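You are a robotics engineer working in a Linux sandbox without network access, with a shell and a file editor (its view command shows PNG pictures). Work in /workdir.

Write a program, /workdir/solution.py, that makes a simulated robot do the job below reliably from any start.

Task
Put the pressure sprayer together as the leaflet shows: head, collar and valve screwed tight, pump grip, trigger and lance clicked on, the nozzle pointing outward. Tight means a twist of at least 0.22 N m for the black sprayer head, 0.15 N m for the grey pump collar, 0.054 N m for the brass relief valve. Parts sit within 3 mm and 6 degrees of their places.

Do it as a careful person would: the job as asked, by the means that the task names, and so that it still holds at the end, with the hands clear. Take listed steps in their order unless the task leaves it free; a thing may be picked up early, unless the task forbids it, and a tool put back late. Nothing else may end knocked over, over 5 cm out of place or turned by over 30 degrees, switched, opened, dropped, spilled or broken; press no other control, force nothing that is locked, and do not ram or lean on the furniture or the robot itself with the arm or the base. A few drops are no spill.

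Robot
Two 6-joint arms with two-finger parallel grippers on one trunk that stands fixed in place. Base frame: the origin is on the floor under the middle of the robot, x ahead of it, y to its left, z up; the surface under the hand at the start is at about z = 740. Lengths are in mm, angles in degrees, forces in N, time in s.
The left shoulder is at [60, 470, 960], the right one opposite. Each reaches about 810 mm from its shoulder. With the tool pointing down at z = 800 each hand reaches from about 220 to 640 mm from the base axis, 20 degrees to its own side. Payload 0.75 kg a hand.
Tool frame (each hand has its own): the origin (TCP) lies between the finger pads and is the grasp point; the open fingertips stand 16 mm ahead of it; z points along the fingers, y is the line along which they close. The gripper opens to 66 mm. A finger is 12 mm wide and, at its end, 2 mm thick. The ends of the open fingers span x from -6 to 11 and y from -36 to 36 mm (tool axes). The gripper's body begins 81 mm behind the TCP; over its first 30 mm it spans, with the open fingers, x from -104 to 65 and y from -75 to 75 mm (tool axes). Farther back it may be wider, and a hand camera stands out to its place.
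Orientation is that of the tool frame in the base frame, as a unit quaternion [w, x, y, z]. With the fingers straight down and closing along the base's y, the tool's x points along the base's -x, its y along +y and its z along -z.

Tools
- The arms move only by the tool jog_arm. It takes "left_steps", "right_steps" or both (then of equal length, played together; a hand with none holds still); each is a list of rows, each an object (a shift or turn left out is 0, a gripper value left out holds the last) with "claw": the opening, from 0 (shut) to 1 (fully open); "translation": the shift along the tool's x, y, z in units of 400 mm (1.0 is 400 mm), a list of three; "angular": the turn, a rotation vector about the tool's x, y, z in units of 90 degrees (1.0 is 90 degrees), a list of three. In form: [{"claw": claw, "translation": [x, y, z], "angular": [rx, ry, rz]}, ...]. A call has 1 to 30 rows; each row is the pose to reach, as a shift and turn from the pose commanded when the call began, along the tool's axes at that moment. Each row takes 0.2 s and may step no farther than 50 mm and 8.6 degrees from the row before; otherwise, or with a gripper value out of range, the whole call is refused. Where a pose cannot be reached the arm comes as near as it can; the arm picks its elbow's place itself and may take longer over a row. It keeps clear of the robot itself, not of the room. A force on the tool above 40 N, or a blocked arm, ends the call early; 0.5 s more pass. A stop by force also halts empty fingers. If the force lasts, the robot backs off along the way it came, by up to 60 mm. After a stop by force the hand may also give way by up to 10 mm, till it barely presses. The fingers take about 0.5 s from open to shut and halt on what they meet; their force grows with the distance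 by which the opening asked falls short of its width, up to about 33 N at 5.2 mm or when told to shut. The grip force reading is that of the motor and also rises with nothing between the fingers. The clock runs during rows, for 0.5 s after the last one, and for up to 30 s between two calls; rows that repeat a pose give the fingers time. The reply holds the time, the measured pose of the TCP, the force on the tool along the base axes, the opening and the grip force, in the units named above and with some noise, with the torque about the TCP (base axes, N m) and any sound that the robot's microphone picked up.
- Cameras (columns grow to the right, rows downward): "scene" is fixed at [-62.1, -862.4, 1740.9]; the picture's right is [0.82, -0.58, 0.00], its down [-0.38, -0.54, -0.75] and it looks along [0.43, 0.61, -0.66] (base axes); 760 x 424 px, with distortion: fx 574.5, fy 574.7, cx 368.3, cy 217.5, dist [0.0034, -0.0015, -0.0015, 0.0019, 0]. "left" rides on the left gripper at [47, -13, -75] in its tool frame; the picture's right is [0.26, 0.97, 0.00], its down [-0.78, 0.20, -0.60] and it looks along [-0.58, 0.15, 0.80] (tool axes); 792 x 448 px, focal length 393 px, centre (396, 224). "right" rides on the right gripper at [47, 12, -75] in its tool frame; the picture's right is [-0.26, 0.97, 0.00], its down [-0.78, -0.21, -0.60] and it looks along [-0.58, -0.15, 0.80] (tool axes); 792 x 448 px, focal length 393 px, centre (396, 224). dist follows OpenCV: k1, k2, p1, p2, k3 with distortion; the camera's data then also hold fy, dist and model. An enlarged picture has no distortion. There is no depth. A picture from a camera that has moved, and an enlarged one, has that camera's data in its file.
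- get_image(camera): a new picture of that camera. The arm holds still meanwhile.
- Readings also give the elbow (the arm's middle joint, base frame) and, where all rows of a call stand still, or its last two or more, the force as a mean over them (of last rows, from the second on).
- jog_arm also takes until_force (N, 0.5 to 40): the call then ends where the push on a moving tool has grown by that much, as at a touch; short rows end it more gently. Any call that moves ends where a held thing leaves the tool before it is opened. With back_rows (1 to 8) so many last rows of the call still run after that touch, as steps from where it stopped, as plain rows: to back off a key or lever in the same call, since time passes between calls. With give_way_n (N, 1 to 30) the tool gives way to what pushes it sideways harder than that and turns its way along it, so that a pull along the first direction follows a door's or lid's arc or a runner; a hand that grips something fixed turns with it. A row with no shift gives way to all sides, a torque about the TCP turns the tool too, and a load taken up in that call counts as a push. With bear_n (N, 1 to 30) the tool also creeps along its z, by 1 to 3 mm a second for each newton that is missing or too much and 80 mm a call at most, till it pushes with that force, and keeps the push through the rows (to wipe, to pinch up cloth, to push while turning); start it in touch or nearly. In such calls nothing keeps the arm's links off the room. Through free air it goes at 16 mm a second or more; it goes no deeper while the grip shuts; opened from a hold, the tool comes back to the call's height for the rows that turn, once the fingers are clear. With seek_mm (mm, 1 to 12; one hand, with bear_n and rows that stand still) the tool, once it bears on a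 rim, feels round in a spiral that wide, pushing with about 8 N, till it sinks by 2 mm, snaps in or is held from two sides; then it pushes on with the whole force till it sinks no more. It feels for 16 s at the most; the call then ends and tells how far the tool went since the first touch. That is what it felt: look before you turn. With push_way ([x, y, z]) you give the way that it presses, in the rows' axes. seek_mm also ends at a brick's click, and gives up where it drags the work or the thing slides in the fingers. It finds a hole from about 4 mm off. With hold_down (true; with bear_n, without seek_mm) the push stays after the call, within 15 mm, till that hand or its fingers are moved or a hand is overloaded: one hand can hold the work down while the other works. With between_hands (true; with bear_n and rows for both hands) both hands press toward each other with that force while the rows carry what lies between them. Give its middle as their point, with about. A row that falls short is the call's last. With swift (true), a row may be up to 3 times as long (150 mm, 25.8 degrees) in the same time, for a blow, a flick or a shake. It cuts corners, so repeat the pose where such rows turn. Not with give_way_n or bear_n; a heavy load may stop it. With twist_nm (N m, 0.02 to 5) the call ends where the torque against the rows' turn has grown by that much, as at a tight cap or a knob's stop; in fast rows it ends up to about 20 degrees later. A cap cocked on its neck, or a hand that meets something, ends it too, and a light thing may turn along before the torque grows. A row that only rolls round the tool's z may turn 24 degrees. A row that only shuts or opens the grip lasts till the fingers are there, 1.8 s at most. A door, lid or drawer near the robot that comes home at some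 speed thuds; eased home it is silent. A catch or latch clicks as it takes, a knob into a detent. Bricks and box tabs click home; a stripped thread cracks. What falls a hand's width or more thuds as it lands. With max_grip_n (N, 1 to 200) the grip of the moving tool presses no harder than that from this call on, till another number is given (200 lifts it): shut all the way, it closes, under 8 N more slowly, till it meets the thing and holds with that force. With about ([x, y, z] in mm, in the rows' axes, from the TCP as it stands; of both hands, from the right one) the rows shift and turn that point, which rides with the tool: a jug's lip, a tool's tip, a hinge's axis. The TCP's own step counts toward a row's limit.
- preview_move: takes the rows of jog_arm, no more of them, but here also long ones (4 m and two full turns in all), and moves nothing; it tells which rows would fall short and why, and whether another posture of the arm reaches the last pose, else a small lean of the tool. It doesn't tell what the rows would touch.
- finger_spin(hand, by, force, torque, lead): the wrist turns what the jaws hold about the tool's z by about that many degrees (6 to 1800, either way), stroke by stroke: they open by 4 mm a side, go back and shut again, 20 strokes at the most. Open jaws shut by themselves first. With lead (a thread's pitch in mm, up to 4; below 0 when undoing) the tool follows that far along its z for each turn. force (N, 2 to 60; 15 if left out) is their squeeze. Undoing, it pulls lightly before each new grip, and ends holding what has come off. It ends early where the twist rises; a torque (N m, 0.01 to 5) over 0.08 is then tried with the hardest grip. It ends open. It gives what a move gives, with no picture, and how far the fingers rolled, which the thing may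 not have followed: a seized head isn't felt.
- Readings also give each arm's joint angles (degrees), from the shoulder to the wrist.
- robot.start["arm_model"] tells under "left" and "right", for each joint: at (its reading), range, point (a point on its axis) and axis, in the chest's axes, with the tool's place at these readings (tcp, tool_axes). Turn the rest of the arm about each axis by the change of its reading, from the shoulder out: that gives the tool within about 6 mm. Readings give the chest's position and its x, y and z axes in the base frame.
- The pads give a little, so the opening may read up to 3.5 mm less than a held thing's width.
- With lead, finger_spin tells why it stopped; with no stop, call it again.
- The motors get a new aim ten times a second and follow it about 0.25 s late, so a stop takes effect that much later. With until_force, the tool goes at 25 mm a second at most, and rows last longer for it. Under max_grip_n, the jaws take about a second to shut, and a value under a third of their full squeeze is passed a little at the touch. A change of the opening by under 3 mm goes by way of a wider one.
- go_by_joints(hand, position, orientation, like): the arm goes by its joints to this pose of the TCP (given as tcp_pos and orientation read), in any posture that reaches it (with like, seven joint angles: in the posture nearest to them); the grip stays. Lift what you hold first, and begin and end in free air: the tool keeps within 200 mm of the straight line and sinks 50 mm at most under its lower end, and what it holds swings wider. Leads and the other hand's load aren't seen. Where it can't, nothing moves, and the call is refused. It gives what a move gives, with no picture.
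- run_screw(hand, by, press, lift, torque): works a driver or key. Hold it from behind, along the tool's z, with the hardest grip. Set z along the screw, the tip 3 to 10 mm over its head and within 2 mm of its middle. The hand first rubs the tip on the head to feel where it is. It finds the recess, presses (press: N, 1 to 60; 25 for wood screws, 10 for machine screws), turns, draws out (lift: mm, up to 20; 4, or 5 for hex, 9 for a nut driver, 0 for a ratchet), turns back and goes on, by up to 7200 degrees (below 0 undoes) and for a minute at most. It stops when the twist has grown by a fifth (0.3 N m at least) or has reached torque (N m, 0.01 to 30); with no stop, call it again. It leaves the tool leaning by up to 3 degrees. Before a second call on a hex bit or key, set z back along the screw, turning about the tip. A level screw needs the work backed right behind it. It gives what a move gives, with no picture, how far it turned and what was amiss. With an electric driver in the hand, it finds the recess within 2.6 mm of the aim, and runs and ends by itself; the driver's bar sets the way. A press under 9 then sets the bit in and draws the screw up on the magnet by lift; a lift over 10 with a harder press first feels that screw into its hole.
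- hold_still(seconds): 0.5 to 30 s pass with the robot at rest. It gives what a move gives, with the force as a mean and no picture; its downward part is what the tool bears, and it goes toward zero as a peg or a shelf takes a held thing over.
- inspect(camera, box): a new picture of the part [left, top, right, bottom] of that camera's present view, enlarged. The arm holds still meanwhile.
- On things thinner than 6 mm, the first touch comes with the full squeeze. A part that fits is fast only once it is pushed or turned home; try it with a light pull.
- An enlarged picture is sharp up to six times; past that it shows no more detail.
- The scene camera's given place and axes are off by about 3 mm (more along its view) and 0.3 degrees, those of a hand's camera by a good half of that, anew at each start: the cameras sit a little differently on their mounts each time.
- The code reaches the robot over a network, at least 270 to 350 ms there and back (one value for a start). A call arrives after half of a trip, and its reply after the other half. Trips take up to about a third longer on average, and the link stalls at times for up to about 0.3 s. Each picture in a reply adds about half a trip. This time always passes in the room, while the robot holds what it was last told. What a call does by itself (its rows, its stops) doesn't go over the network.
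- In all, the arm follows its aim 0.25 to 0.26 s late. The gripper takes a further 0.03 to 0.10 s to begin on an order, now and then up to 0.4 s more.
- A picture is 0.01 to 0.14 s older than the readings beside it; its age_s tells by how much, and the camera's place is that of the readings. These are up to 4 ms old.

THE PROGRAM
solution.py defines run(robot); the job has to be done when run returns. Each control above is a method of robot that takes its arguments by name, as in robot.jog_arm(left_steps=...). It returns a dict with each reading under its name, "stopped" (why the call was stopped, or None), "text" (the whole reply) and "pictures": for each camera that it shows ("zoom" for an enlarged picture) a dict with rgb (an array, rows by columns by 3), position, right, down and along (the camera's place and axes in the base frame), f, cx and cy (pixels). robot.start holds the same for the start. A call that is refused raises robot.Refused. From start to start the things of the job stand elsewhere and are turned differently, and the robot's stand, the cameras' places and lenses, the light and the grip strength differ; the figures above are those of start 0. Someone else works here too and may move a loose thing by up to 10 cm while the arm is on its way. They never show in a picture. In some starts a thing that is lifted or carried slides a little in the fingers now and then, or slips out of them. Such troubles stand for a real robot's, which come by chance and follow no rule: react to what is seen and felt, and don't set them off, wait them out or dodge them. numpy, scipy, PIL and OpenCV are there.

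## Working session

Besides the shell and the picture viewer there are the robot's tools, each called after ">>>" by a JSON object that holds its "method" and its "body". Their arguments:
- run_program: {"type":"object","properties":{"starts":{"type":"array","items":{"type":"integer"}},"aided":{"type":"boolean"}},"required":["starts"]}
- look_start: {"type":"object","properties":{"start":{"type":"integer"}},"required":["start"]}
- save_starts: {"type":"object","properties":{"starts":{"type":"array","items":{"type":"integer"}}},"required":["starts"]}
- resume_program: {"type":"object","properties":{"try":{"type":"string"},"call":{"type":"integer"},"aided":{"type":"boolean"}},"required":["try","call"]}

Start 0 reads:
t: 0.0
left_tcp_pos: [280.6, 71.8, 1083.5]
left_orientation: [-0.006, 0.003, 1.0, 0.009]
left_force: [-0.5, 0.1, -0.1]
left_moment: [-0.01, 0.02, 0.05]
left_grip_width: 65.9
left_grasp_force: 0.0
left_joint angles: [61.0, 21.9, 0.0, 55.2, 0.1, 104.1, 60.6]
left_elbow: [140.8, 324.0, 1216.2]
right_tcp_pos: [437.5, -272.0, 1011.4]
right_orientation: [-0.01, -0.001, 1.0, -0.006]
right_force: [-0.8, -0.7, -0.3]
right_moment: [-0.01, -0.05, 0.0]
right_grip_width: 65.9
right_grasp_force: 0.0
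right_joint angles: [27.7, 14.3, 0.0, 80.5, -0.1, 86.6, 27.5]
right_elbow: [177.0, -408.8, 1236.1]
chest position: [0.0, -0.0, 959.9]
chest axes: [[1.0, 0.0, 0.0], [0.0, 1.0, 0.0], [0.0, 0.0, 1.0]]
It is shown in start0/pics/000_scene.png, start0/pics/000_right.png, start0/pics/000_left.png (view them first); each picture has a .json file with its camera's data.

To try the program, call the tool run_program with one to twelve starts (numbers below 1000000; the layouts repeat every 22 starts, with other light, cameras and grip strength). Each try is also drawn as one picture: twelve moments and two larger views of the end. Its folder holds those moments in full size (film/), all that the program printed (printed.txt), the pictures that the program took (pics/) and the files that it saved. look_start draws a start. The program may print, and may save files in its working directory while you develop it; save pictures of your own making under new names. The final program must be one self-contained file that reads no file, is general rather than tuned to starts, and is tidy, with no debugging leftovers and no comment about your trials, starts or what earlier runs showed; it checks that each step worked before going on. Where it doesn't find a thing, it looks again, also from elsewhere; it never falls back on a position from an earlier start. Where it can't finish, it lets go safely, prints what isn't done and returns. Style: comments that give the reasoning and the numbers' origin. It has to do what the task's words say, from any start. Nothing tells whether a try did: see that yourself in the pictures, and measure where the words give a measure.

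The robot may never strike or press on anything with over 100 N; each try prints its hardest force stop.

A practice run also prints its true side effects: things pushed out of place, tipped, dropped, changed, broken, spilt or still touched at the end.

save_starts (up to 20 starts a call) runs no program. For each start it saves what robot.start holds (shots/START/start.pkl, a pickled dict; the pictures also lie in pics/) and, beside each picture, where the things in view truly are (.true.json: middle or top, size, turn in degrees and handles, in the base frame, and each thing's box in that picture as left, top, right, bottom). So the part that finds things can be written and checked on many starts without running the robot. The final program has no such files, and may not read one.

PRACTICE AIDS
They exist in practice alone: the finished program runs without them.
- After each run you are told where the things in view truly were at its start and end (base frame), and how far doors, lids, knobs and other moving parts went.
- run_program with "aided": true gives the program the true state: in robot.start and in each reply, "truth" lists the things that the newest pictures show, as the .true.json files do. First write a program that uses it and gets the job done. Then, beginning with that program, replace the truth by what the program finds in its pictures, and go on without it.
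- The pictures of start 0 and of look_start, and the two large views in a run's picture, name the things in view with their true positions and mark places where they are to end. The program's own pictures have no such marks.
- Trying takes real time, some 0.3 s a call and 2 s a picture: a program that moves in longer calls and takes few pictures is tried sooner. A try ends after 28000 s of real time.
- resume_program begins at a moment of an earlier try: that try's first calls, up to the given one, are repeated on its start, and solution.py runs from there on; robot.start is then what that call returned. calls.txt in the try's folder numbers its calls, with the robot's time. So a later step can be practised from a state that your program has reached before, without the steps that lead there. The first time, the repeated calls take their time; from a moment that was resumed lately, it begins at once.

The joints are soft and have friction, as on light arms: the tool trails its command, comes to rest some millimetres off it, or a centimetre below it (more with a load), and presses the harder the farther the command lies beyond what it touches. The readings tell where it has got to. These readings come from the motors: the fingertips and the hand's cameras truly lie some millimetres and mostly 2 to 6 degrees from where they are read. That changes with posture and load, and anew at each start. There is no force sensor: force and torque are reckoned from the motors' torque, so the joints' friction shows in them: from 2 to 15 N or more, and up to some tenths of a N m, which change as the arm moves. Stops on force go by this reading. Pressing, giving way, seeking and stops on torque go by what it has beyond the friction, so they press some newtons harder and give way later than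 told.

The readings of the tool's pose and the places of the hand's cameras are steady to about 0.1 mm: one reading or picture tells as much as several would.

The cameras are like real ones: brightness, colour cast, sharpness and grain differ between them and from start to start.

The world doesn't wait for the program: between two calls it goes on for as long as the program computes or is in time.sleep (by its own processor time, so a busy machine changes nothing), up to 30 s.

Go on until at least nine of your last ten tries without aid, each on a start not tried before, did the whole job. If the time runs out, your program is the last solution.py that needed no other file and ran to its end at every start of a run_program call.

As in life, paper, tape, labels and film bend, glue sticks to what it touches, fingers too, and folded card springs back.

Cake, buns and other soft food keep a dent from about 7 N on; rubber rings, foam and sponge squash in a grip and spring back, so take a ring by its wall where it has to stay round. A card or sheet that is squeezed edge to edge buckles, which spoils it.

```bash
cd /workdir; ls -laR . | head -50; for f in start0/pics/*.json; do echo $f; cat $f; echo; done; nproc; free -g; python3 -V
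```

```text
.:
total 16
drwxr-xr-x  4 agent agent 4096 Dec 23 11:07 .
drwxr-xr-x 22 root  root  4096 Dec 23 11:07 ..
drwxr-xr-x  2 agent agent 4096 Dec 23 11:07 pics
drwxr-xr-x  3 agent agent 4096 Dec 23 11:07 start0

./pics:
total 8
drwxr-xr-x 2 agent agent 4096 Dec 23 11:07 .
drwxr-xr-x 4 agent agent 4096 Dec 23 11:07 ..

./start0:
total 12
drwxr-xr-x 3 agent agent 4096 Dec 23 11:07 .
drwxr-xr-x 4 agent agent 4096 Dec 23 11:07 ..
drwxr-xr-x 2 agent agent 4096 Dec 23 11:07 pics

./start0/pics:
total 1444
drwxr-xr-x 2 agent agent   4096 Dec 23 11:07 .
drwxr-xr-x 3 agent agent   4096 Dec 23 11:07 ..
-rw-r--r-- 1 agent agent    192 Jan  1  1970 000_left.json
-rw-r--r-- 1 agent agent 483282 Jan  1  1970 000_left.png
-rw-r--r-- 1 agent agent    196 Jan  1  1970 000_right.json
-rw-r--r-- 1 agent agent 533151 Jan  1  1970 000_right.png
-rw-r--r-- 1 agent agent    276 Jan  1  1970 000_scene.json
-rw-r--r-- 1 agent agent 436326 Jan  1  1970 000_scene.png
start0/pics/000_left.json
{"position": [233.8, 58.6, 1159.9], "right": [-0.2505, 0.9679, 0.021], "down": [0.7835, 0.19, 0.5917], "along": [0.5687, 0.1646, -0.8059], "f": 392.7, "cx": 396.0, "cy": 224.0, "age_s": 0.101}
start0/pics/000_right.json
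{"position": [391.3, -259.2, 1087.7], "right": [0.2529, 0.9674, -0.0155], "down": [0.7877, -0.1966, 0.584], "along": [0.5619, -0.16, -0.8116], "f": 392.7, "cx": 396.0, "cy": 224.0, "age_s": 0.107}
start0/pics/000_scene.json
{"position": [-62.1, -862.4, 1740.9], "right": [0.8178, -0.5756, 0.0], "down": [-0.3815, -0.5421, -0.7487], "along": [0.4309, 0.6123, -0.6629], "f": 574.5, "cx": 368.3, "cy": 217.5, "fy": 574.7, "dist": [0.0034, -0.0015, -0.0015, 0.0019, 0], "model": "radial", "age_s": 0.125}
2
               total        used        free      shared  buff/cache   available
Mem:               3           0           3           0           0           3
Swap:              0           0           0
Python 3.13.15
```

View /workdir/start0/pics/000_scene.png

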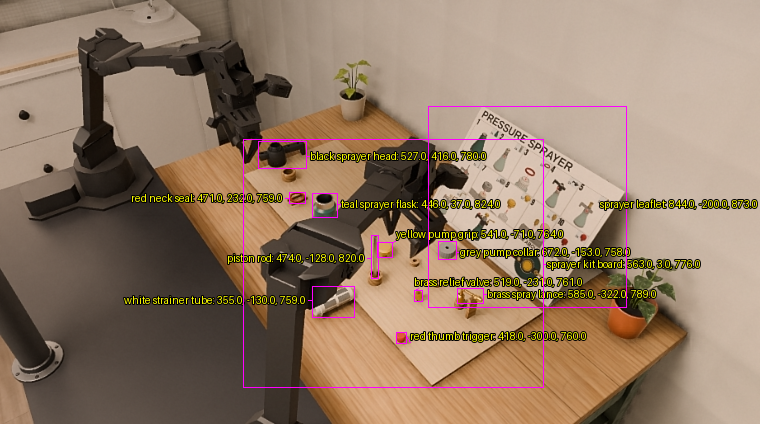

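View /workdir/start0/pics/000_right.png

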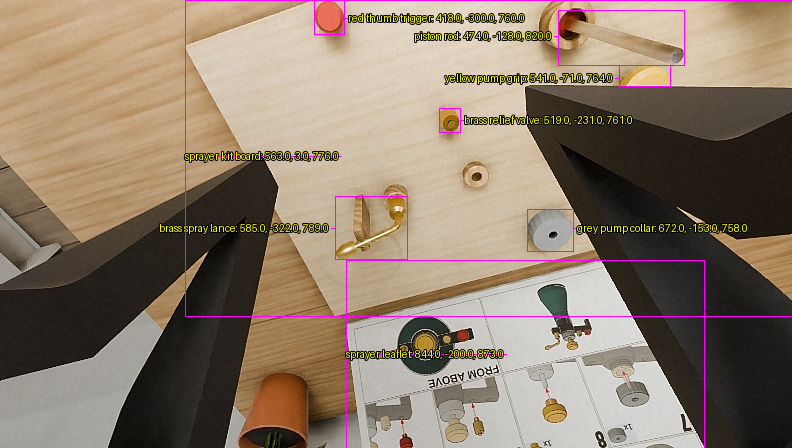

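View /workdir/start0/pics/000_left.png

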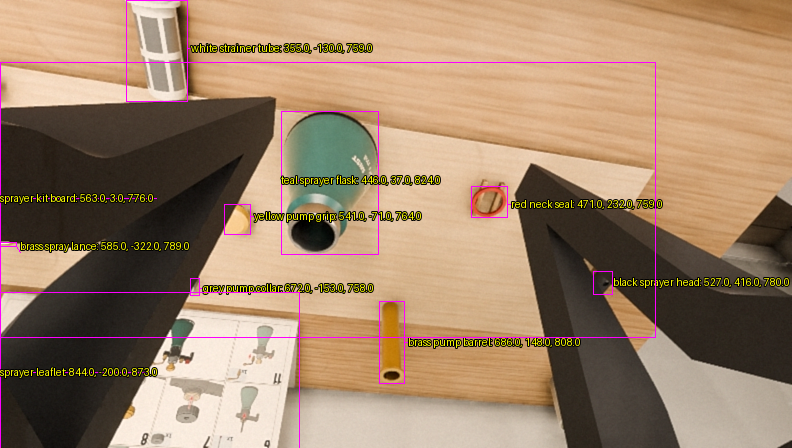

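>>> {"method": "save_starts", "body": {"starts": [0,1,2,3,4,5,6,7,8,9,10,11,12,13,14,15,16,17,18,19]}}

```text
shots/0: start.pkl, pics/000_scene.true.json, pics/000_right.true.json, pics/000_left.true.json
shots/1: start.pkl, pics/000_scene.true.json, pics/000_right.true.json, pics/000_left.true.json
shots/2: start.pkl, pics/000_scene.true.json, pics/000_right.true.json, pics/000_left.true.json
shots/3: start.pkl, pics/000_scene.true.json, pics/000_right.true.json, pics/000_left.true.json
shots/4: start.pkl, pics/000_scene.true.json, pics/000_right.true.json, pics/000_left.true.json
shots/5: start.pkl, pics/000_scene.true.json, pics/000_right.true.json, pics/000_left.true.json
shots/6: start.pkl, pics/000_scene.true.json, pics/000_right.true.json, pics/000_left.true.json
shots/7: start.pkl, pics/000_scene.true.json, pics/000_right.true.json, pics/000_left.true.json
shots/8: start.pkl, pics/000_scene.true.json, pics/000_right.true.json, pics/000_left.true.json
shots/9: start.pkl, pics/000_scene.true.json, pics/000_right.true.json, pics/000_left.true.json
shots/10: start.pkl, pics/000_scene.true.json, pics/000_right.true.json, pics/000_left.true.json
shots/11: start.pkl, pics/000_scene.true.json, pics/000_right.true.json, pics/000_left.true.json
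shots/12: start.pkl, pics/000_scene.true.json, pics/000_right.true.json, pics/000_left.true.json
shots/13: start.pkl, pics/000_scene.true.json, pics/000_right.true.json, pics/000_left.true.json
shots/14: start.pkl, pics/000_scene.true.json, pics/000_right.true.json, pics/000_left.true.json
shots/15: start.pkl, pics/000_scene.true.json, pics/000_right.true.json, pics/000_left.true.json
shots/16: start.pkl, pics/000_scene.true.json, pics/000_right.true.json, pics/000_left.true.json
shots/17: start.pkl, pics/000_scene.true.json, pics/000_right.true.json, pics/000_left.true.json
shots/18: start.pkl, pics/000_scene.true.json, pics/000_right.true.json, pics/000_left.true.json
shots/19: start.pkl, pics/000_scene.true.json, pics/000_right.true.json, pics/000_left.true.json
```

>>> {"method": "save_starts", "body": {"starts": [20,21]}}

```text
shots/20: start.pkl, pics/000_scene.true.json, pics/000_right.true.json, pics/000_left.true.json
shots/21: start.pkl, pics/000_scene.true.json, pics/000_right.true.json, pics/000_left.true.json
```

```bash
cd /workdir; ls -R shots/0; cat shots/0/pics/000_scene.true.json; echo; python3 -c "
import pickle
d=pickle.load(open('shots/0/start.pkl','rb'))
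for k,v in d.items():
    if k=='pictures':
        for c,p in v.items():
            print(c,{a:(b if a!='rgb' else b.shape) for a,b in p.items()})
    else: print(k,':',v)
"; pip list 2>/dev/null
```

```text
shots/0:
pics
start.pkl

shots/0/pics:
000_left.json
000_left.png
000_left.true.json
000_right.json
000_right.png
000_right.true.json
000_scene.json
000_scene.png
000_scene.true.json
{"time_s": 0.0, "things": [{"name": "teal sprayer flask", "centre": [446.0, 37.0, 824.0], "size": [104.0, 104.0, 150.0], "yaw": -162.0, "tilt": 0, "foot_top_z": [749.0, 899.0], "box": [312, 193, 337, 217]}, {"name": "white strainer tube", "centre": [355.0, -130.0, 759.0], "size": [42.0, 42.0, 96.0], "yaw": 61.0, "tilt": 87, "foot_top_z": [734.0, 785.0], "box": [312, 286, 354, 317]}, {"name": "red neck seal", "centre": [471.0, 232.0, 759.0], "size": [42.0, 42.0, 4.0], "yaw": -90.0, "tilt": 0, "foot_top_z": [757.0, 761.0], "box": [289, 192, 305, 203]}, {"name": "brass pump barrel", "centre": [686.0, 148.0, 808.0], "size": [33.0, 33.0, 118.0], "yaw": -175.0, "tilt": 0, "foot_top_z": [749.0, 867.0]}, {"name": "piston rod", "centre": [474.0, -128.0, 820.0], "size": [20.0, 20.0, 142.0], "yaw": -90.0, "tilt": 0, "foot_top_z": [749.0, 891.0], "box": [371, 235, 378, 278]}, {"name": "black sprayer head", "centre": [527.0, 416.0, 780.0], "size": [140.0, 54.0, 62.0], "yaw": 173.0, "tilt": 0, "foot_top_z": [749.0, 811.0], "box": [258, 141, 306, 168]}, {"name": "grey pump collar", "centre": [672.0, -153.0, 758.0], "size": [43.0, 43.0, 17.0], "yaw": -77.0, "tilt": 0, "foot_top_z": [749.0, 766.0], "box": [438, 241, 456, 259]}, {"name": "yellow pump grip", "centre": [541.0, -71.0, 764.0], "size": [38.0, 38.0, 30.0], "yaw": 121.0, "tilt": 0, "foot_top_z": [749.0, 779.0], "box": [377, 242, 392, 257]}, {"name":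 "brass relief valve", "centre": [519.0, -231.0, 761.0], "size": [16.0, 16.0, 25.0], "yaw": 78.0, "tilt": 0, "foot_top_z": [749.0, 774.0], "box": [414, 290, 422, 301]}, {"name": "red thumb trigger", "centre": [418.0, -300.0, 760.0], "size": [21.0, 21.0, 23.0], "yaw": -129.0, "tilt": 0, "foot_top_z": [749.0, 772.0], "box": [396, 332, 406, 343]}, {"name": "brass spray lance", "centre": [585.0, -322.0, 789.0], "size": [66.0, 16.0, 76.0], "yaw": -90.0, "tilt": 0, "foot_top_z": [751.0, 827.0], "box": [457, 288, 483, 303]}, {"name": "sprayer kit board", "centre": [563.0, 3.0, 776.0], "size": [840.0, 320.0, 71.0], "yaw": -90.0, "tilt": 0, "foot_top_z": [740.0, 811.0], "box": [243, 139, 543, 387]}, {"name": "sprayer leaflet", "centre": [844.0, -200.0, 873.0], "size": [420.0, 193.0, 265.0], "yaw": -90.0, "tilt": 0, "foot_top_z": [740.0, 1005.0], "box": [428, 106, 626, 307]}]}
stopped : None
text : t: 0.0
left_tcp_pos: [280.6, 71.8, 1083.5]
left_orientation: [-0.006, 0.003, 1.0, 0.009]
left_force: [-0.5, 0.1, -0.1]
left_moment: [-0.01, 0.02, 0.05]
left_grip_width: 65.9
left_grasp_force: 0.0
left_joint angles: [61.0, 21.9, 0.0, 55.2, 0.1, 104.1, 60.6]
left_elbow: [140.8, 324.0, 1216.2]
right_tcp_pos: [437.5, -272.0, 1011.4]
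right_orientation: [-0.01, -0.001, 1.0, -0.006]
right_force: [-0.8, -0.7, -0.3]
right_moment: [-0.01, -0.05, 0.0]
right_grip_width: 65.9
right_grasp_force: 0.0
right_joint angles: [27.7, 14.3, 0.0, 80.5, -0.1, 86.6, 27.5]
right_elbow: [177.0, -408.8, 1236.1]
chest position: [0.0, -0.0, 959.9]
chest axes: [[1.0, 0.0, 0.0], [0.0, 1.0, 0.0], [0.0, 0.0, 1.0]]
t : 0.0
left_tcp_pos : [280.6, 71.8, 1083.5]
left_orientation : [-0.006, 0.003, 1.0, 0.009]
left_force : [-0.5, 0.1, -0.1]
left_moment : [-0.01, 0.02, 0.05]
left_grip_width : 65.9
left_grasp_force : 0.0
left_joint angles : [61.0, 21.9, 0.0, 55.2, 0.1, 104.1, 60.6]
left_elbow : [140.8, 324.0, 1216.2]
right_tcp_pos : [437.5, -272.0, 1011.4]
right_orientation : [-0.01, -0.001, 1.0, -0.006]
right_force : [-0.8, -0.7, -0.3]
right_moment : [-0.01, -0.05, 0.0]
right_grip_width : 65.9
right_grasp_force : 0.0
right_joint angles : [27.7, 14.3, 0.0, 80.5, -0.1, 86.6, 27.5]
right_elbow : [177.0, -408.8, 1236.1]
chest position : [0.0, -0.0, 959.9]
chest axes : [[1.0, 0.0, 0.0], [0.0, 1.0, 0.0], [0.0, 0.0, 1.0]]
scene {'position': array([ -62.1, -862.4, 1740.9]), 'right': array([ 0.8178, -0.5756,  0.    ]), 'down': array([-0.3815, -0.5421, -0.7487]), 'along': array([ 0.4309,  0.6123, -0.6629]), 'f': 574.5, 'cx': 368.3, 'cy': 217.5, 'fy': 574.7, 'dist': array([ 0.0034, -0.0015, -0.0015,  0.0019,  0.    ]), 'model': 'radial', 'age_s': 0.125, 'rgb': (424, 760, 3)}
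right {'position': array([ 391.3, -259.2, 1087.7]), 'right': array([ 0.2529,  0.9674, -0.0155]), 'down': array([ 0.7877, -0.1966,  0.584 ]), 'along': array([ 0.5619, -0.16  , -0.8116]), 'f': 392.7, 'cx': 396.0, 'cy': 224.0, 'age_s': 0.107, 'rgb': (448, 792, 3)}
left {'position': array([ 233.8,   58.6, 1159.9]), 'right': array([-0.2505,  0.9679,  0.021 ]), 'down': array([0.7835, 0.19  , 0.5917]), 'along': array([ 0.5687,  0.1646, -0.8059]), 'f': 392.7, 'cx': 396.0, 'cy': 224.0, 'age_s': 0.101, 'rgb': (448, 792, 3)}
arm_model : {'left': {'at': [60.96, 21.87, 0.0, 55.24, 0.12, 104.14, 60.61], 'range': [[-175.0, 175.0], [-104.0, 70.0], [0.0, 0.0], [2.0, 178.0], [-175.0, 175.0], [-105.0, 126.0], [-175.0, 175.0]], 'point': [[60.0, 470.0, -48.1], [60.0, 470.0, 0.0], [60.0, 470.0, 0.0], [141.1, 324.0, 256.2], [235.7, 153.5, 300.8], [283.0, 68.3, 323.1], [281.7, 70.2, 218.4]], 'axis': [[0.0, 0.0, -1.0], [0.8743, 0.4854, 0.0], [0.0, 0.0, 0.0], [0.8743, 0.4854, 0.0], [-0.4731, 0.8523, -0.223], [0.8745, 0.4849, -0.002], [0.0124, -0.0182, 0.9998]], 'slides': [False, False, False, False, False, False, False], 'tcp': [280.6, 71.9, 123.4], 'tool_axes': [[-0.9999, 0.0058, 0.0117], [0.006, 0.9998, 0.0181], [-0.0116, 0.0182, -0.9998]]}, 'right': {'at': [27.67, 14.3, 0.0, 80.48, -0.06, 86.56, 27.47], 'range': [[-175.0, 175.0], [-104.0, 70.0], [0.0, 0.0], [2.0, 178.0], [-175.0, 175.0], [-105.0, 126.0], [-175.0, 175.0]], 'point': [[60.0, -470.0, -48.0], [60.0, -470.0, 0.0], [60.0, -470.0, 0.0], [176.7, -408.8, 276.0], [353.2, -316.3, 259.4], [441.5, -270.0, 251.0], [439.4, -271.2, 146.3]], 'axis': [[0.0, 0.0, 1.0], [-0.4643, 0.8857, 0.0], [0.0, 0.0, 0.0], [-0.4643, 0.8857, 0.0], [0.8826, 0.4627, -0.0832], [-0.4644, 0.8856, -0.001], [-0.0201, -0.0117, -0.9997]], 'slides': [False, False, False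, False, False, False, False], 'tcp': [437.6, -272.3, 51.4], 'tool_axes': [[-0.9998, -0.0026, 0.0193], [-0.0028, 0.9999, -0.0117], [-0.0193, -0.0117, -0.9997]]}}
```

```bash
cd /workdir; python3 -c "
import json,glob,pickle
import numpy as np
for s in range(22):
    th={}
    for f in glob.glob(f'shots/{s}/pics/*.true.json'):
        for t in json.load(open(f))['things']: th[t['name']]=t
    d=pickle.load(open(f'shots/{s}/start.pkl','rb'))
    print('---',s, d['left_tcp_pos'],d['right_tcp_pos'],d['chest position'],d['pictures']['scene']['position'],d['pictures']['scene']['f'],d['pictures']['left']['f'],d['pictures']['scene']['rgb'].shape,d['pictures']['left']['rgb'].shape, d['arm_model']['left']['point'][1])
    for n,t in th.items(): print('  ',n,t['centre'],t['size'],t['yaw'],t['tilt'],t['foot_top_z'], {k:v for k,v in t.items() if k not in ('name','centre','size','yaw','tilt','foot_top_z','box')} or '')
" > layouts.txt; head -100 layouts.txt; grep -- --- layouts.txt; python3 -c "
import cv2,scipy,numpy,PIL;print(cv2.__version__,scipy.__version__,numpy.__version__)
try:
    import matplotlib; print('mpl')
except Exception as e: print(e)
"; which gcc g++ cc
```

```text
--- 0 [280.6, 71.8, 1083.5] [437.5, -272.0, 1011.4] [0.0, -0.0, 959.9] [ -62.1 -862.4 1740.9] 574.5 392.7 (424, 760, 3) (448, 792, 3) [60.0, 470.0, 0.0]
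   teal sprayer flask [446.0, 37.0, 824.0] [104.0, 104.0, 150.0] -162.0 0 [749.0, 899.0] 
   white strainer tube [355.0, -130.0, 759.0] [42.0, 42.0, 96.0] 61.0 87 [734.0, 785.0] 
   red neck seal [471.0, 232.0, 759.0] [42.0, 42.0, 4.0] -90.0 0 [757.0, 761.0] 
   brass pump barrel [686.0, 148.0, 808.0] [33.0, 33.0, 118.0] -175.0 0 [749.0, 867.0] 
   piston rod [474.0, -128.0, 820.0] [20.0, 20.0, 142.0] -90.0 0 [749.0, 891.0] 
   black sprayer head [527.0, 416.0, 780.0] [140.0, 54.0, 62.0] 173.0 0 [749.0, 811.0] 
   grey pump collar [672.0, -153.0, 758.0] [43.0, 43.0, 17.0] -77.0 0 [749.0, 766.0] 
   yellow pump grip [541.0, -71.0, 764.0] [38.0, 38.0, 30.0] 121.0 0 [749.0, 779.0] 
   brass relief valve [519.0, -231.0, 761.0] [16.0, 16.0, 25.0] 78.0 0 [749.0, 774.0] 
   red thumb trigger [418.0, -300.0, 760.0] [21.0, 21.0, 23.0] -129.0 0 [749.0, 772.0] 
   brass spray lance [585.0, -322.0, 789.0] [66.0, 16.0, 76.0] -90.0 0 [751.0, 827.0] 
   sprayer kit board [563.0, 3.0, 776.0] [840.0, 320.0, 71.0] -90.0 0 [740.0, 811.0] 
   sprayer leaflet [844.0, -200.0, 873.0] [420.0, 193.0, 265.0] -90.0 0 [740.0, 1005.0] 
--- 1 [263.6, 121.1, 1093.2] [321.7, -145.8, 1046.6] [-0.0, -0.2, 960.2] [ 181.3  782.4 1420.5] 495.5 392.7 (424, 760, 3) (448, 792, 3) [60.0, 470.0, 0.0]
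   teal sprayer flask [486.0, 43.0, 824.0] [104.0, 104.0, 150.0] -66.0 0 [749.0, 899.0] 
   white strainer tube [512.0, 429.0, 797.0] [42.0, 42.0, 96.0] 64.0 0 [749.0, 845.0] 
   red neck seal [470.0, 270.0, 759.0] [42.0, 42.0, 4.0] -90.0 0 [757.0, 761.0] 
   brass pump barrel [590.0, 378.0, 808.0] [33.0, 33.0, 118.0] 150.0 0 [749.0, 867.0] 
   piston rod [470.0, -90.0, 820.0] [20.0, 20.0, 142.0] -90.0 0 [749.0, 891.0] 
   black sprayer head [617.0, 183.0, 780.0] [140.0, 54.0, 62.0] 157.0 0 [749.0, 811.0] 
   grey pump collar [386.0, 162.0, 754.0] [43.0, 43.0, 17.0] 158.0 16 [738.0, 770.0] 
   yellow pump grip [309.0, -132.0, 755.0] [38.0, 38.0, 30.0] -14.0 0 [740.0, 770.0] 
   brass relief valve [478.0, -359.0, 761.0] [16.0, 16.0, 25.0] -57.0 0 [749.0, 774.0] 
   red thumb trigger [657.0, -86.0, 760.0] [21.0, 21.0, 23.0] -86.0 0 [749.0, 772.0] 
   brass spray lance [580.0, -285.0, 789.0] [66.0, 16.0, 76.0] -90.0 0 [751.0, 827.0] 
   sprayer kit board [560.0, 40.0, 776.0] [840.0, 320.0, 71.0] -90.0 0 [740.0, 811.0] 
--- 2 [347.1, 67.1, 1030.7] [305.0, -179.4, 1108.7] [-0.1, 0.1, 959.9] [ 328.2 -727.3 1583.2] 513.6 392.7 (424, 760, 3) (448, 792, 3) [60.0, 470.0, 0.0]
   teal sprayer flask [469.0, -71.0, 824.0] [104.0, 104.0, 150.0] -17.0 0 [749.0, 899.0] 
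   white strainer tube [461.0, 357.0, 797.0] [42.0, 42.0, 96.0] 133.0 0 [749.0, 845.0] 
   red neck seal [470.0, 170.0, 759.0] [42.0, 42.0, 4.0] -90.0 0 [757.0, 761.0] 
   brass pump barrel [675.0, 143.0, 808.0] [33.0, 33.0, 118.0] -137.0 0 [749.0, 867.0] 
   piston rod [470.0, -190.0, 820.0] [20.0, 20.0, 142.0] -90.0 0 [749.0, 891.0] 
   black sprayer head [637.0, -30.0, 780.0] [140.0, 54.0, 62.0] 22.0 0 [749.0, 811.0] 
   grey pump collar [544.0, -200.0, 758.0] [43.0, 43.0, 17.0] 162.0 0 [749.0, 766.0] 
   yellow pump grip [493.0, -331.0, 764.0] [38.0, 38.0, 30.0] 78.0 0 [749.0, 779.0] 
   brass relief valve [377.0, -14.0, 752.0] [16.0, 16.0, 25.0] 40.0 0 [740.0, 765.0] 
   red thumb trigger [516.0, -407.0, 760.0] [21.0, 21.0, 23.0] 115.0 0 [749.0, 772.0] 
   brass spray lance [580.0, -385.0, 789.0] [66.0, 16.0, 76.0] -90.0 0 [751.0, 827.0] 
   sprayer kit board [560.0, -60.0, 776.0] [840.0, 320.0, 71.0] -90.0 0 [740.0, 811.0] 
--- 3 [345.9, 73.3, 1010.4] [281.2, -214.6, 1124.9] [0.0, -0.1, 959.9] [ 222.9 -617.8 1651. ] 549.5 392.7 (424, 760, 3) (448, 792, 3) [60.0, 470.0, 0.0]
   teal sprayer flask [575.0, -30.0, 824.0] [104.0, 104.0, 150.0] -136.0 0 [749.0, 899.0] 
   white strainer tube [679.0, 234.0, 797.0] [42.0, 42.0, 96.0] 151.0 0 [749.0, 845.0] 
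   red neck seal [470.0, 170.0, 759.0] [42.0, 42.0, 4.0] -90.0 0 [757.0, 761.0] 
   brass pump barrel [539.0, 304.0, 808.0] [33.0, 33.0, 118.0] 132.0 0 [749.0, 867.0] 
   piston rod [470.0, -190.0, 820.0] [20.0, 20.0, 142.0] -90.0 0 [749.0, 891.0] 
   black sprayer head [575.0, 126.0, 780.0] [140.0, 54.0, 62.0] -4.0 0 [749.0, 811.0] 
   grey pump collar [417.0, -103.0, 758.0] [43.0, 43.0, 17.0] 29.0 0 [749.0, 766.0] 
   yellow pump grip [492.0, -332.0, 764.0] [38.0, 38.0, 30.0] -9.0 0 [749.0, 779.0] 
   brass relief valve [667.0, -135.0, 761.0] [16.0, 16.0, 25.0] -141.0 0 [749.0, 774.0] 
   red thumb trigger [574.0, -463.0, 760.0] [21.0, 21.0, 23.0] -177.0 0 [749.0, 772.0] 
   brass spray lance [580.0, -385.0, 789.0] [66.0, 16.0, 76.0] -90.0 0 [751.0, 827.0] 
   sprayer kit board [560.0, -60.0, 776.0] [840.0, 320.0, 71.0] -90.0 0 [740.0, 811.0] 
--- 4 [334.7, 115.4, 1041.5] [314.1, -161.9, 1046.2] [-0.1, -0.1, 960.0] [ 202.3 -464.9 1686. ] 466.1 392.7 (424, 760, 3) (448, 792, 3) [60.0, 470.0, 0.0]
   teal sprayer flask [498.0, 153.0, 824.0] [104.0, 104.0, 150.0] 62.0 0 [749.0, 899.0] 
   white strainer tube [314.0, 152.0, 788.0] [42.0, 42.0, 96.0] -94.0 0 [740.0, 836.0] 
   red neck seal [470.0, 270.0, 759.0] [42.0, 42.0, 4.0] -90.0 0 [757.0, 761.0] 
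   brass pump barrel [526.0, 403.0, 808.0] [33.0, 33.0, 118.0] -56.0 0 [749.0, 867.0] 
   piston rod [470.0, -90.0, 820.0] [20.0, 20.0, 142.0] -90.0 0 [749.0, 891.0] 
   black sprayer head [613.0, 0.0, 780.0] [140.0, 54.0, 62.0] 144.0 0 [749.0, 811.0] 
   grey pump collar [396.0, -318.0, 756.0] [43.0, 43.0, 17.0] 64.0 24 [737.0, 776.0] 
   yellow pump grip [644.0, -242.0, 764.0] [38.0, 38.0, 30.0] -109.0 0 [749.0, 779.0] 
   brass relief valve [417.0, -144.0, 761.0] [16.0, 16.0, 25.0] 24.0 0 [749.0, 774.0] 
   red thumb trigger [480.0, -311.0, 760.0] [21.0, 21.0, 23.0] 166.0 0 [749.0, 772.0] 
   brass spray lance [580.0, -285.0, 789.0] [66.0, 16.0, 76.0] -90.0 0 [751.0, 827.0] 
   sprayer kit board [560.0, 40.0, 776.0] [840.0, 320.0, 71.0] -90.0 0 [740.0, 811.0] 
--- 5 [344.4, 695.1, 1049.8] [375.3, -183.0, 1011.6] [0.1, -0.2, 960.0] [ 306.7 -123.3 1954.4] 574.5 392.7 (424, 760, 3) (448, 792, 3) [60.0, 470.0, 0.0]
   teal sprayer flask [575.0, -55.0, 824.0] [104.0, 104.0, 150.0] 175.0 0 [749.0, 899.0] 
   white strainer tube [632.0, 371.0, 797.0] [42.0, 42.0, 96.0] 136.0 0 [749.0, 845.0] 
   red neck seal [520.0, 220.0, 759.0] [42.0, 42.0, 4.0] -90.0 0 [757.0, 761.0] 
   brass pump barrel [594.0, 207.0, 808.0] [33.0, 33.0, 118.0] -23.0 0 [749.0, 867.0] 
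   piston rod [520.0, -140.0, 820.0] [20.0, 20.0, 142.0] -90.0 0 [749.0, 891.0] 
   black sprayer head [627.0, 89.0, 780.0] [140.0, 54.0, 62.0] 177.0 0 [749.0, 811.0] 
   grey pump collar [424.0, -32.0, 749.0] [43.0, 43.0, 17.0] 141.0 0 [740.0, 757.0] 
   yellow pump grip [335.0, -186.0, 755.0] [38.0, 38.0, 30.0] 77.0 0 [740.0, 770.0] 
   brass relief valve [458.0, 92.0, 761.0] [16.0, 16.0, 25.0] 65.0 0 [749.0, 774.0] 
   red thumb trigger [683.0, -253.0, 760.0] [21.0, 21.0, 23.0] -5.0 0 [749.0, 772.0] 
   brass spray lance [630.0, -335.0, 789.0] [66.0, 16.0, 76.0] -90.0 0 [751.0, 827.0] 
   sprayer kit board [610.0, -10.0, 776.0] [840.0, 320.0, 71.0] -90.0 0 [740.0, 811.0] 
--- 6 [334.8, 112.7, 1011.2] [318.6, -726.1, 1080.0] [0.2, 0.2, 959.9] [  60.4 -656.8 1754.5] 574.5 392.7 (424, 760, 3) (448, 792, 3) [60.0, 470.0, 0.0]
   teal sprayer flask [615.0, 98.0, 824.0] [104.0, 104.0, 150.0] 95.0 0 [749.0, 899.0] 
   white strainer tube [673.0, 235.0, 797.0] [42.0, 42.0, 96.0] 100.0 0 [749.0, 845.0] 
   red neck seal [470.0, 270.0, 759.0] [42.0, 42.0, 4.0] -90.0 0 [757.0, 761.0] 
   brass pump barrel [509.0, 136.0, 808.0] [33.0, 33.0, 118.0] 177.0 0 [749.0, 867.0] 
   piston rod [470.0, -90.0, 820.0] [20.0, 20.0, 142.0] -90.0 0 [749.0, 891.0] 
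   black sprayer head [380.0, 155.0, 776.0] [140.0, 54.0, 62.0] 95.0 15 [736.0, 816.0] 
   grey pump collar [657.0, -125.0, 758.0] [43.0, 43.0, 17.0] 60.0 0 [749.0, 766.0] 
   yellow pump grip [652.0, -297.0, 764.0] [38.0, 38.0, 30.0] 98.0 0 [749.0, 779.0] 
   brass relief valve [510.0, -103.0, 761.0] [16.0, 16.0, 25.0] 16.0 0 [749.0, 774.0] 
   red thumb trigger [374.0, 27.0, 751.0] [21.0, 21.0, 23.0] -85.0 0 [740.0, 763.0] 
   brass spray lance [580.0, -285.0, 789.0] [66.0, 16.0, 76.0] -90.0 0 [751.0, 827.0] 
   sprayer kit board [560.0, 40.0, 776.0] [840.0, 320.0, 71.0] -90.0 0 [740.0, 811.0] 
--- 7 [276.6, 86.2, 1059.3] [301.0, -186.8, 1078.0] [0.1, 0.2, 960.0] [ 269.4 -475.8 1685.4] 574.5 392.7 (424, 760, 3) (448, 792, 3) [60.0, 470.0, 0.0]
   teal sprayer flask [456.0, 69.0, 824.0] [104.0, 104.0, 150.0] 70.0 0 [749.0, 899.0] 
   white strainer tube [431.0, 409.0, 797.0] [42.0, 42.0, 96.0] 111.0 0 [749.0, 845.0] 
   red neck seal [452.0, 260.0, 759.0] [42.0, 42.0, 4.0] -88.0 0 [757.0, 761.0] 
   brass pump barrel [534.0, 430.0, 808.0] [33.0, 33.0, 118.0] 94.0 0 [749.0, 867.0] 
   piston rod [462.0, -100.0, 820.0] [20.0, 20.0, 142.0] -88.0 0 [749.0, 891.0] 
   black sprayer head [628.0, 132.0, 780.0] [140.0, 54.0, 62.0] 178.0 0 [749.0, 811.0] 
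   grey pump collar [429.0, -40.0, 758.0] [43.0, 43.0, 17.0] -92.0 0 [749.0, 766.0] 
--- 0 [280.6, 71.8, 1083.5] [437.5, -272.0, 1011.4] [0.0, -0.0, 959.9] [ -62.1 -862.4 1740.9] 574.5 392.7 (424, 760, 3) (448, 792, 3) [60.0, 470.0, 0.0]
--- 1 [263.6, 121.1, 1093.2] [321.7, -145.8, 1046.6] [-0.0, -0.2, 960.2] [ 181.3  782.4 1420.5] 495.5 392.7 (424, 760, 3) (448, 792, 3) [60.0, 470.0, 0.0]
--- 2 [347.1, 67.1, 1030.7] [305.0, -179.4, 1108.7] [-0.1, 0.1, 959.9] [ 328.2 -727.3 1583.2] 513.6 392.7 (424, 760, 3) (448, 792, 3) [60.0, 470.0, 0.0]
--- 3 [345.9, 73.3, 1010.4] [281.2, -214.6, 1124.9] [0.0, -0.1, 959.9] [ 222.9 -617.8 1651. ] 549.5 392.7 (424, 760, 3) (448, 792, 3) [60.0, 470.0, 0.0]
--- 4 [334.7, 115.4, 1041.5] [314.1, -161.9, 1046.2] [-0.1, -0.1, 960.0] [ 202.3 -464.9 1686. ] 466.1 392.7 (424, 760, 3) (448, 792, 3) [60.0, 470.0, 0.0]
--- 5 [344.4, 695.1, 1049.8] [375.3, -183.0, 1011.6] [0.1, -0.2, 960.0] [ 306.7 -123.3 1954.4] 574.5 392.7 (424, 760, 3) (448, 792, 3) [60.0, 470.0, 0.0]
--- 6 [334.8, 112.7, 1011.2] [318.6, -726.1, 1080.0] [0.2, 0.2, 959.9] [  60.4 -656.8 1754.5] 574.5 392.7 (424, 760, 3) (448, 792, 3) [60.0, 470.0, 0.0]
--- 7 [276.6, 86.2, 1059.3] [301.0, -186.8, 1078.0] [0.1, 0.2, 960.0] [ 269.4 -475.8 1685.4] 574.5 392.7 (424, 760, 3) (448, 792, 3) [60.0, 470.0, 0.0]
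--- 8 [374.7, 651.7, 1045.3] [319.5, -269.8, 1084.5] [0.1, -0.1, 960.2] [  17.2  681.  1669.9] 474.3 392.7 (424, 760, 3) (448, 792, 3) [60.0, 470.0, 0.0]
--- 9 [382.7, 636.9, 1050.8] [315.2, -274.8, 1112.4] [0.2, -0.0, 960.0] [ 311.7 -746.7 1535.7] 416.1 392.7 (424, 760, 3) (448, 792, 3) [60.0, 470.0, 0.0]
--- 10 [351.9, 29.3, 1009.9] [269.0, -230.3, 1139.8] [-0.1, -0.1, 960.0] [ 125.2 -946.3 1697.6] 574.5 392.7 (424, 760, 3) (448, 792, 3) [60.0, 470.0, 0.0]
--- 11 [314.7, 163.5, 1100.0] [323.2, -718.4, 1003.1] [0.0, -0.1, 960.2] [ 224.  -880.8 1676.5] 574.5 392.7 (424, 760, 3) (448, 792, 3) [60.0, 470.0, 0.0]
--- 12 [332.1, 120.6, 1010.7] [315.3, -160.3, 1062.7] [0.0, 0.0, 960.0] [ 236.4  693.6 1399.3] 515.4 392.7 (424, 760, 3) (448, 792, 3) [60.0, 470.0, 0.0]
--- 13 [322.4, 146.2, 1011.6] [328.5, -129.5, 1011.3] [0.1, -0.1, 960.0] [ 311.3 -558.7 1611.9] 524.7 392.7 (424, 760, 3) (448, 792, 3) [60.0, 470.0, 0.0]
--- 14 [336.7, 107.6, 1009.7] [353.3, -223.4, 1055.6] [0.0, 0.1, 960.0] [ 221.5 -159.4 1828.4] 493.3 392.7 (424, 760, 3) (448, 792, 3) [60.0, 470.0, 0.0]
--- 15 [266.1, 114.8, 1071.9] [336.1, -105.6, 1010.8] [-0.0, 0.0, 959.9] [ 250.6  787.6 1563.4] 499.8 392.7 (424, 760, 3) (448, 792, 3) [60.0, 470.0, 0.0]
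--- 16 [279.8, 75.2, 1063.4] [344.3, -237.0, 1038.3] [-0.1, -0.1, 959.9] [ 126.6  672.6 1550.9] 523.6 392.7 (424, 760, 3) (448, 792, 3) [60.0, 470.0, 0.0]
--- 17 [274.3, 93.2, 1081.3] [321.0, -147.0, 1054.8] [0.1, -0.0, 960.0] [ 390.1 -724.9 1391.3] 466.6 392.7 (424, 760, 3) (448, 792, 3) [60.0, 470.0, 0.0]
--- 18 [337.5, 104.8, 1010.7] [311.9, -166.6, 1064.4] [-0.1, 0.0, 959.9] [ 374.7 -759.6 1474.3] 485.6 392.7 (424, 760, 3) (448, 792, 3) [60.0, 470.0, 0.0]
--- 19 [286.5, 36.4, 1035.4] [414.3, -392.0, 1040.7] [0.0, 0.0, 960.0] [ 277.9  614.9 1544.5] 474.8 392.7 (424, 760, 3) (448, 792, 3) [60.0, 470.0, 0.0]
--- 20 [281.3, 69.4, 1077.5] [344.5, -236.7, 1035.2] [0.2, 0.1, 960.0] [  42.6  603.8 1633. ] 574.5 392.7 (424, 760, 3) (448, 792, 3) [60.0, 470.0, 0.0]
--- 21 [308.7, 173.8, 1074.3] [352.9, -682.5, 1003.7] [0.1, -0.1, 960.0] [  58.1 -685.1 1714.6] 355.4 392.7 (424, 760, 3) (448, 792, 3) [60.0, 470.0, 0.0]
4.12.0 1.16.1 2.3.5
No module named 'matplotlib'which: no gcc in (/usr/local/sbin:/usr/local/bin:/usr/sbin:/usr/bin:/sbin:/bin)
which: no g++ in (/usr/local/sbin:/usr/local/bin:/usr/sbin:/usr/bin:/sbin:/bin)
which: no cc in (/usr/local/sbin:/usr/local/bin:/usr/sbin:/usr/bin:/sbin:/bin)
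```

```bash
cd /workdir; mkdir -p v; python3 -c "
import pickle,cv2,numpy as np
ims=[pickle.load(open(f'shots/{s}/start.pkl','rb'))['pictures']['scene']['rgb'] for s in range(22)]
for k in range(4):
    sub=ims[k*6:k*6+6]
    sub=[cv2.resize(i,(760,424)) for i in sub]
    while len(sub)<6: sub.append(sub[0]*0)
    m=np.vstack([np.hstack(sub[i:i+2]) for i in (0,2,4)])
    cv2.imwrite(f'v/scenes{k}.png',m[:,:,::-1])
"
```

```text
(no output)
```

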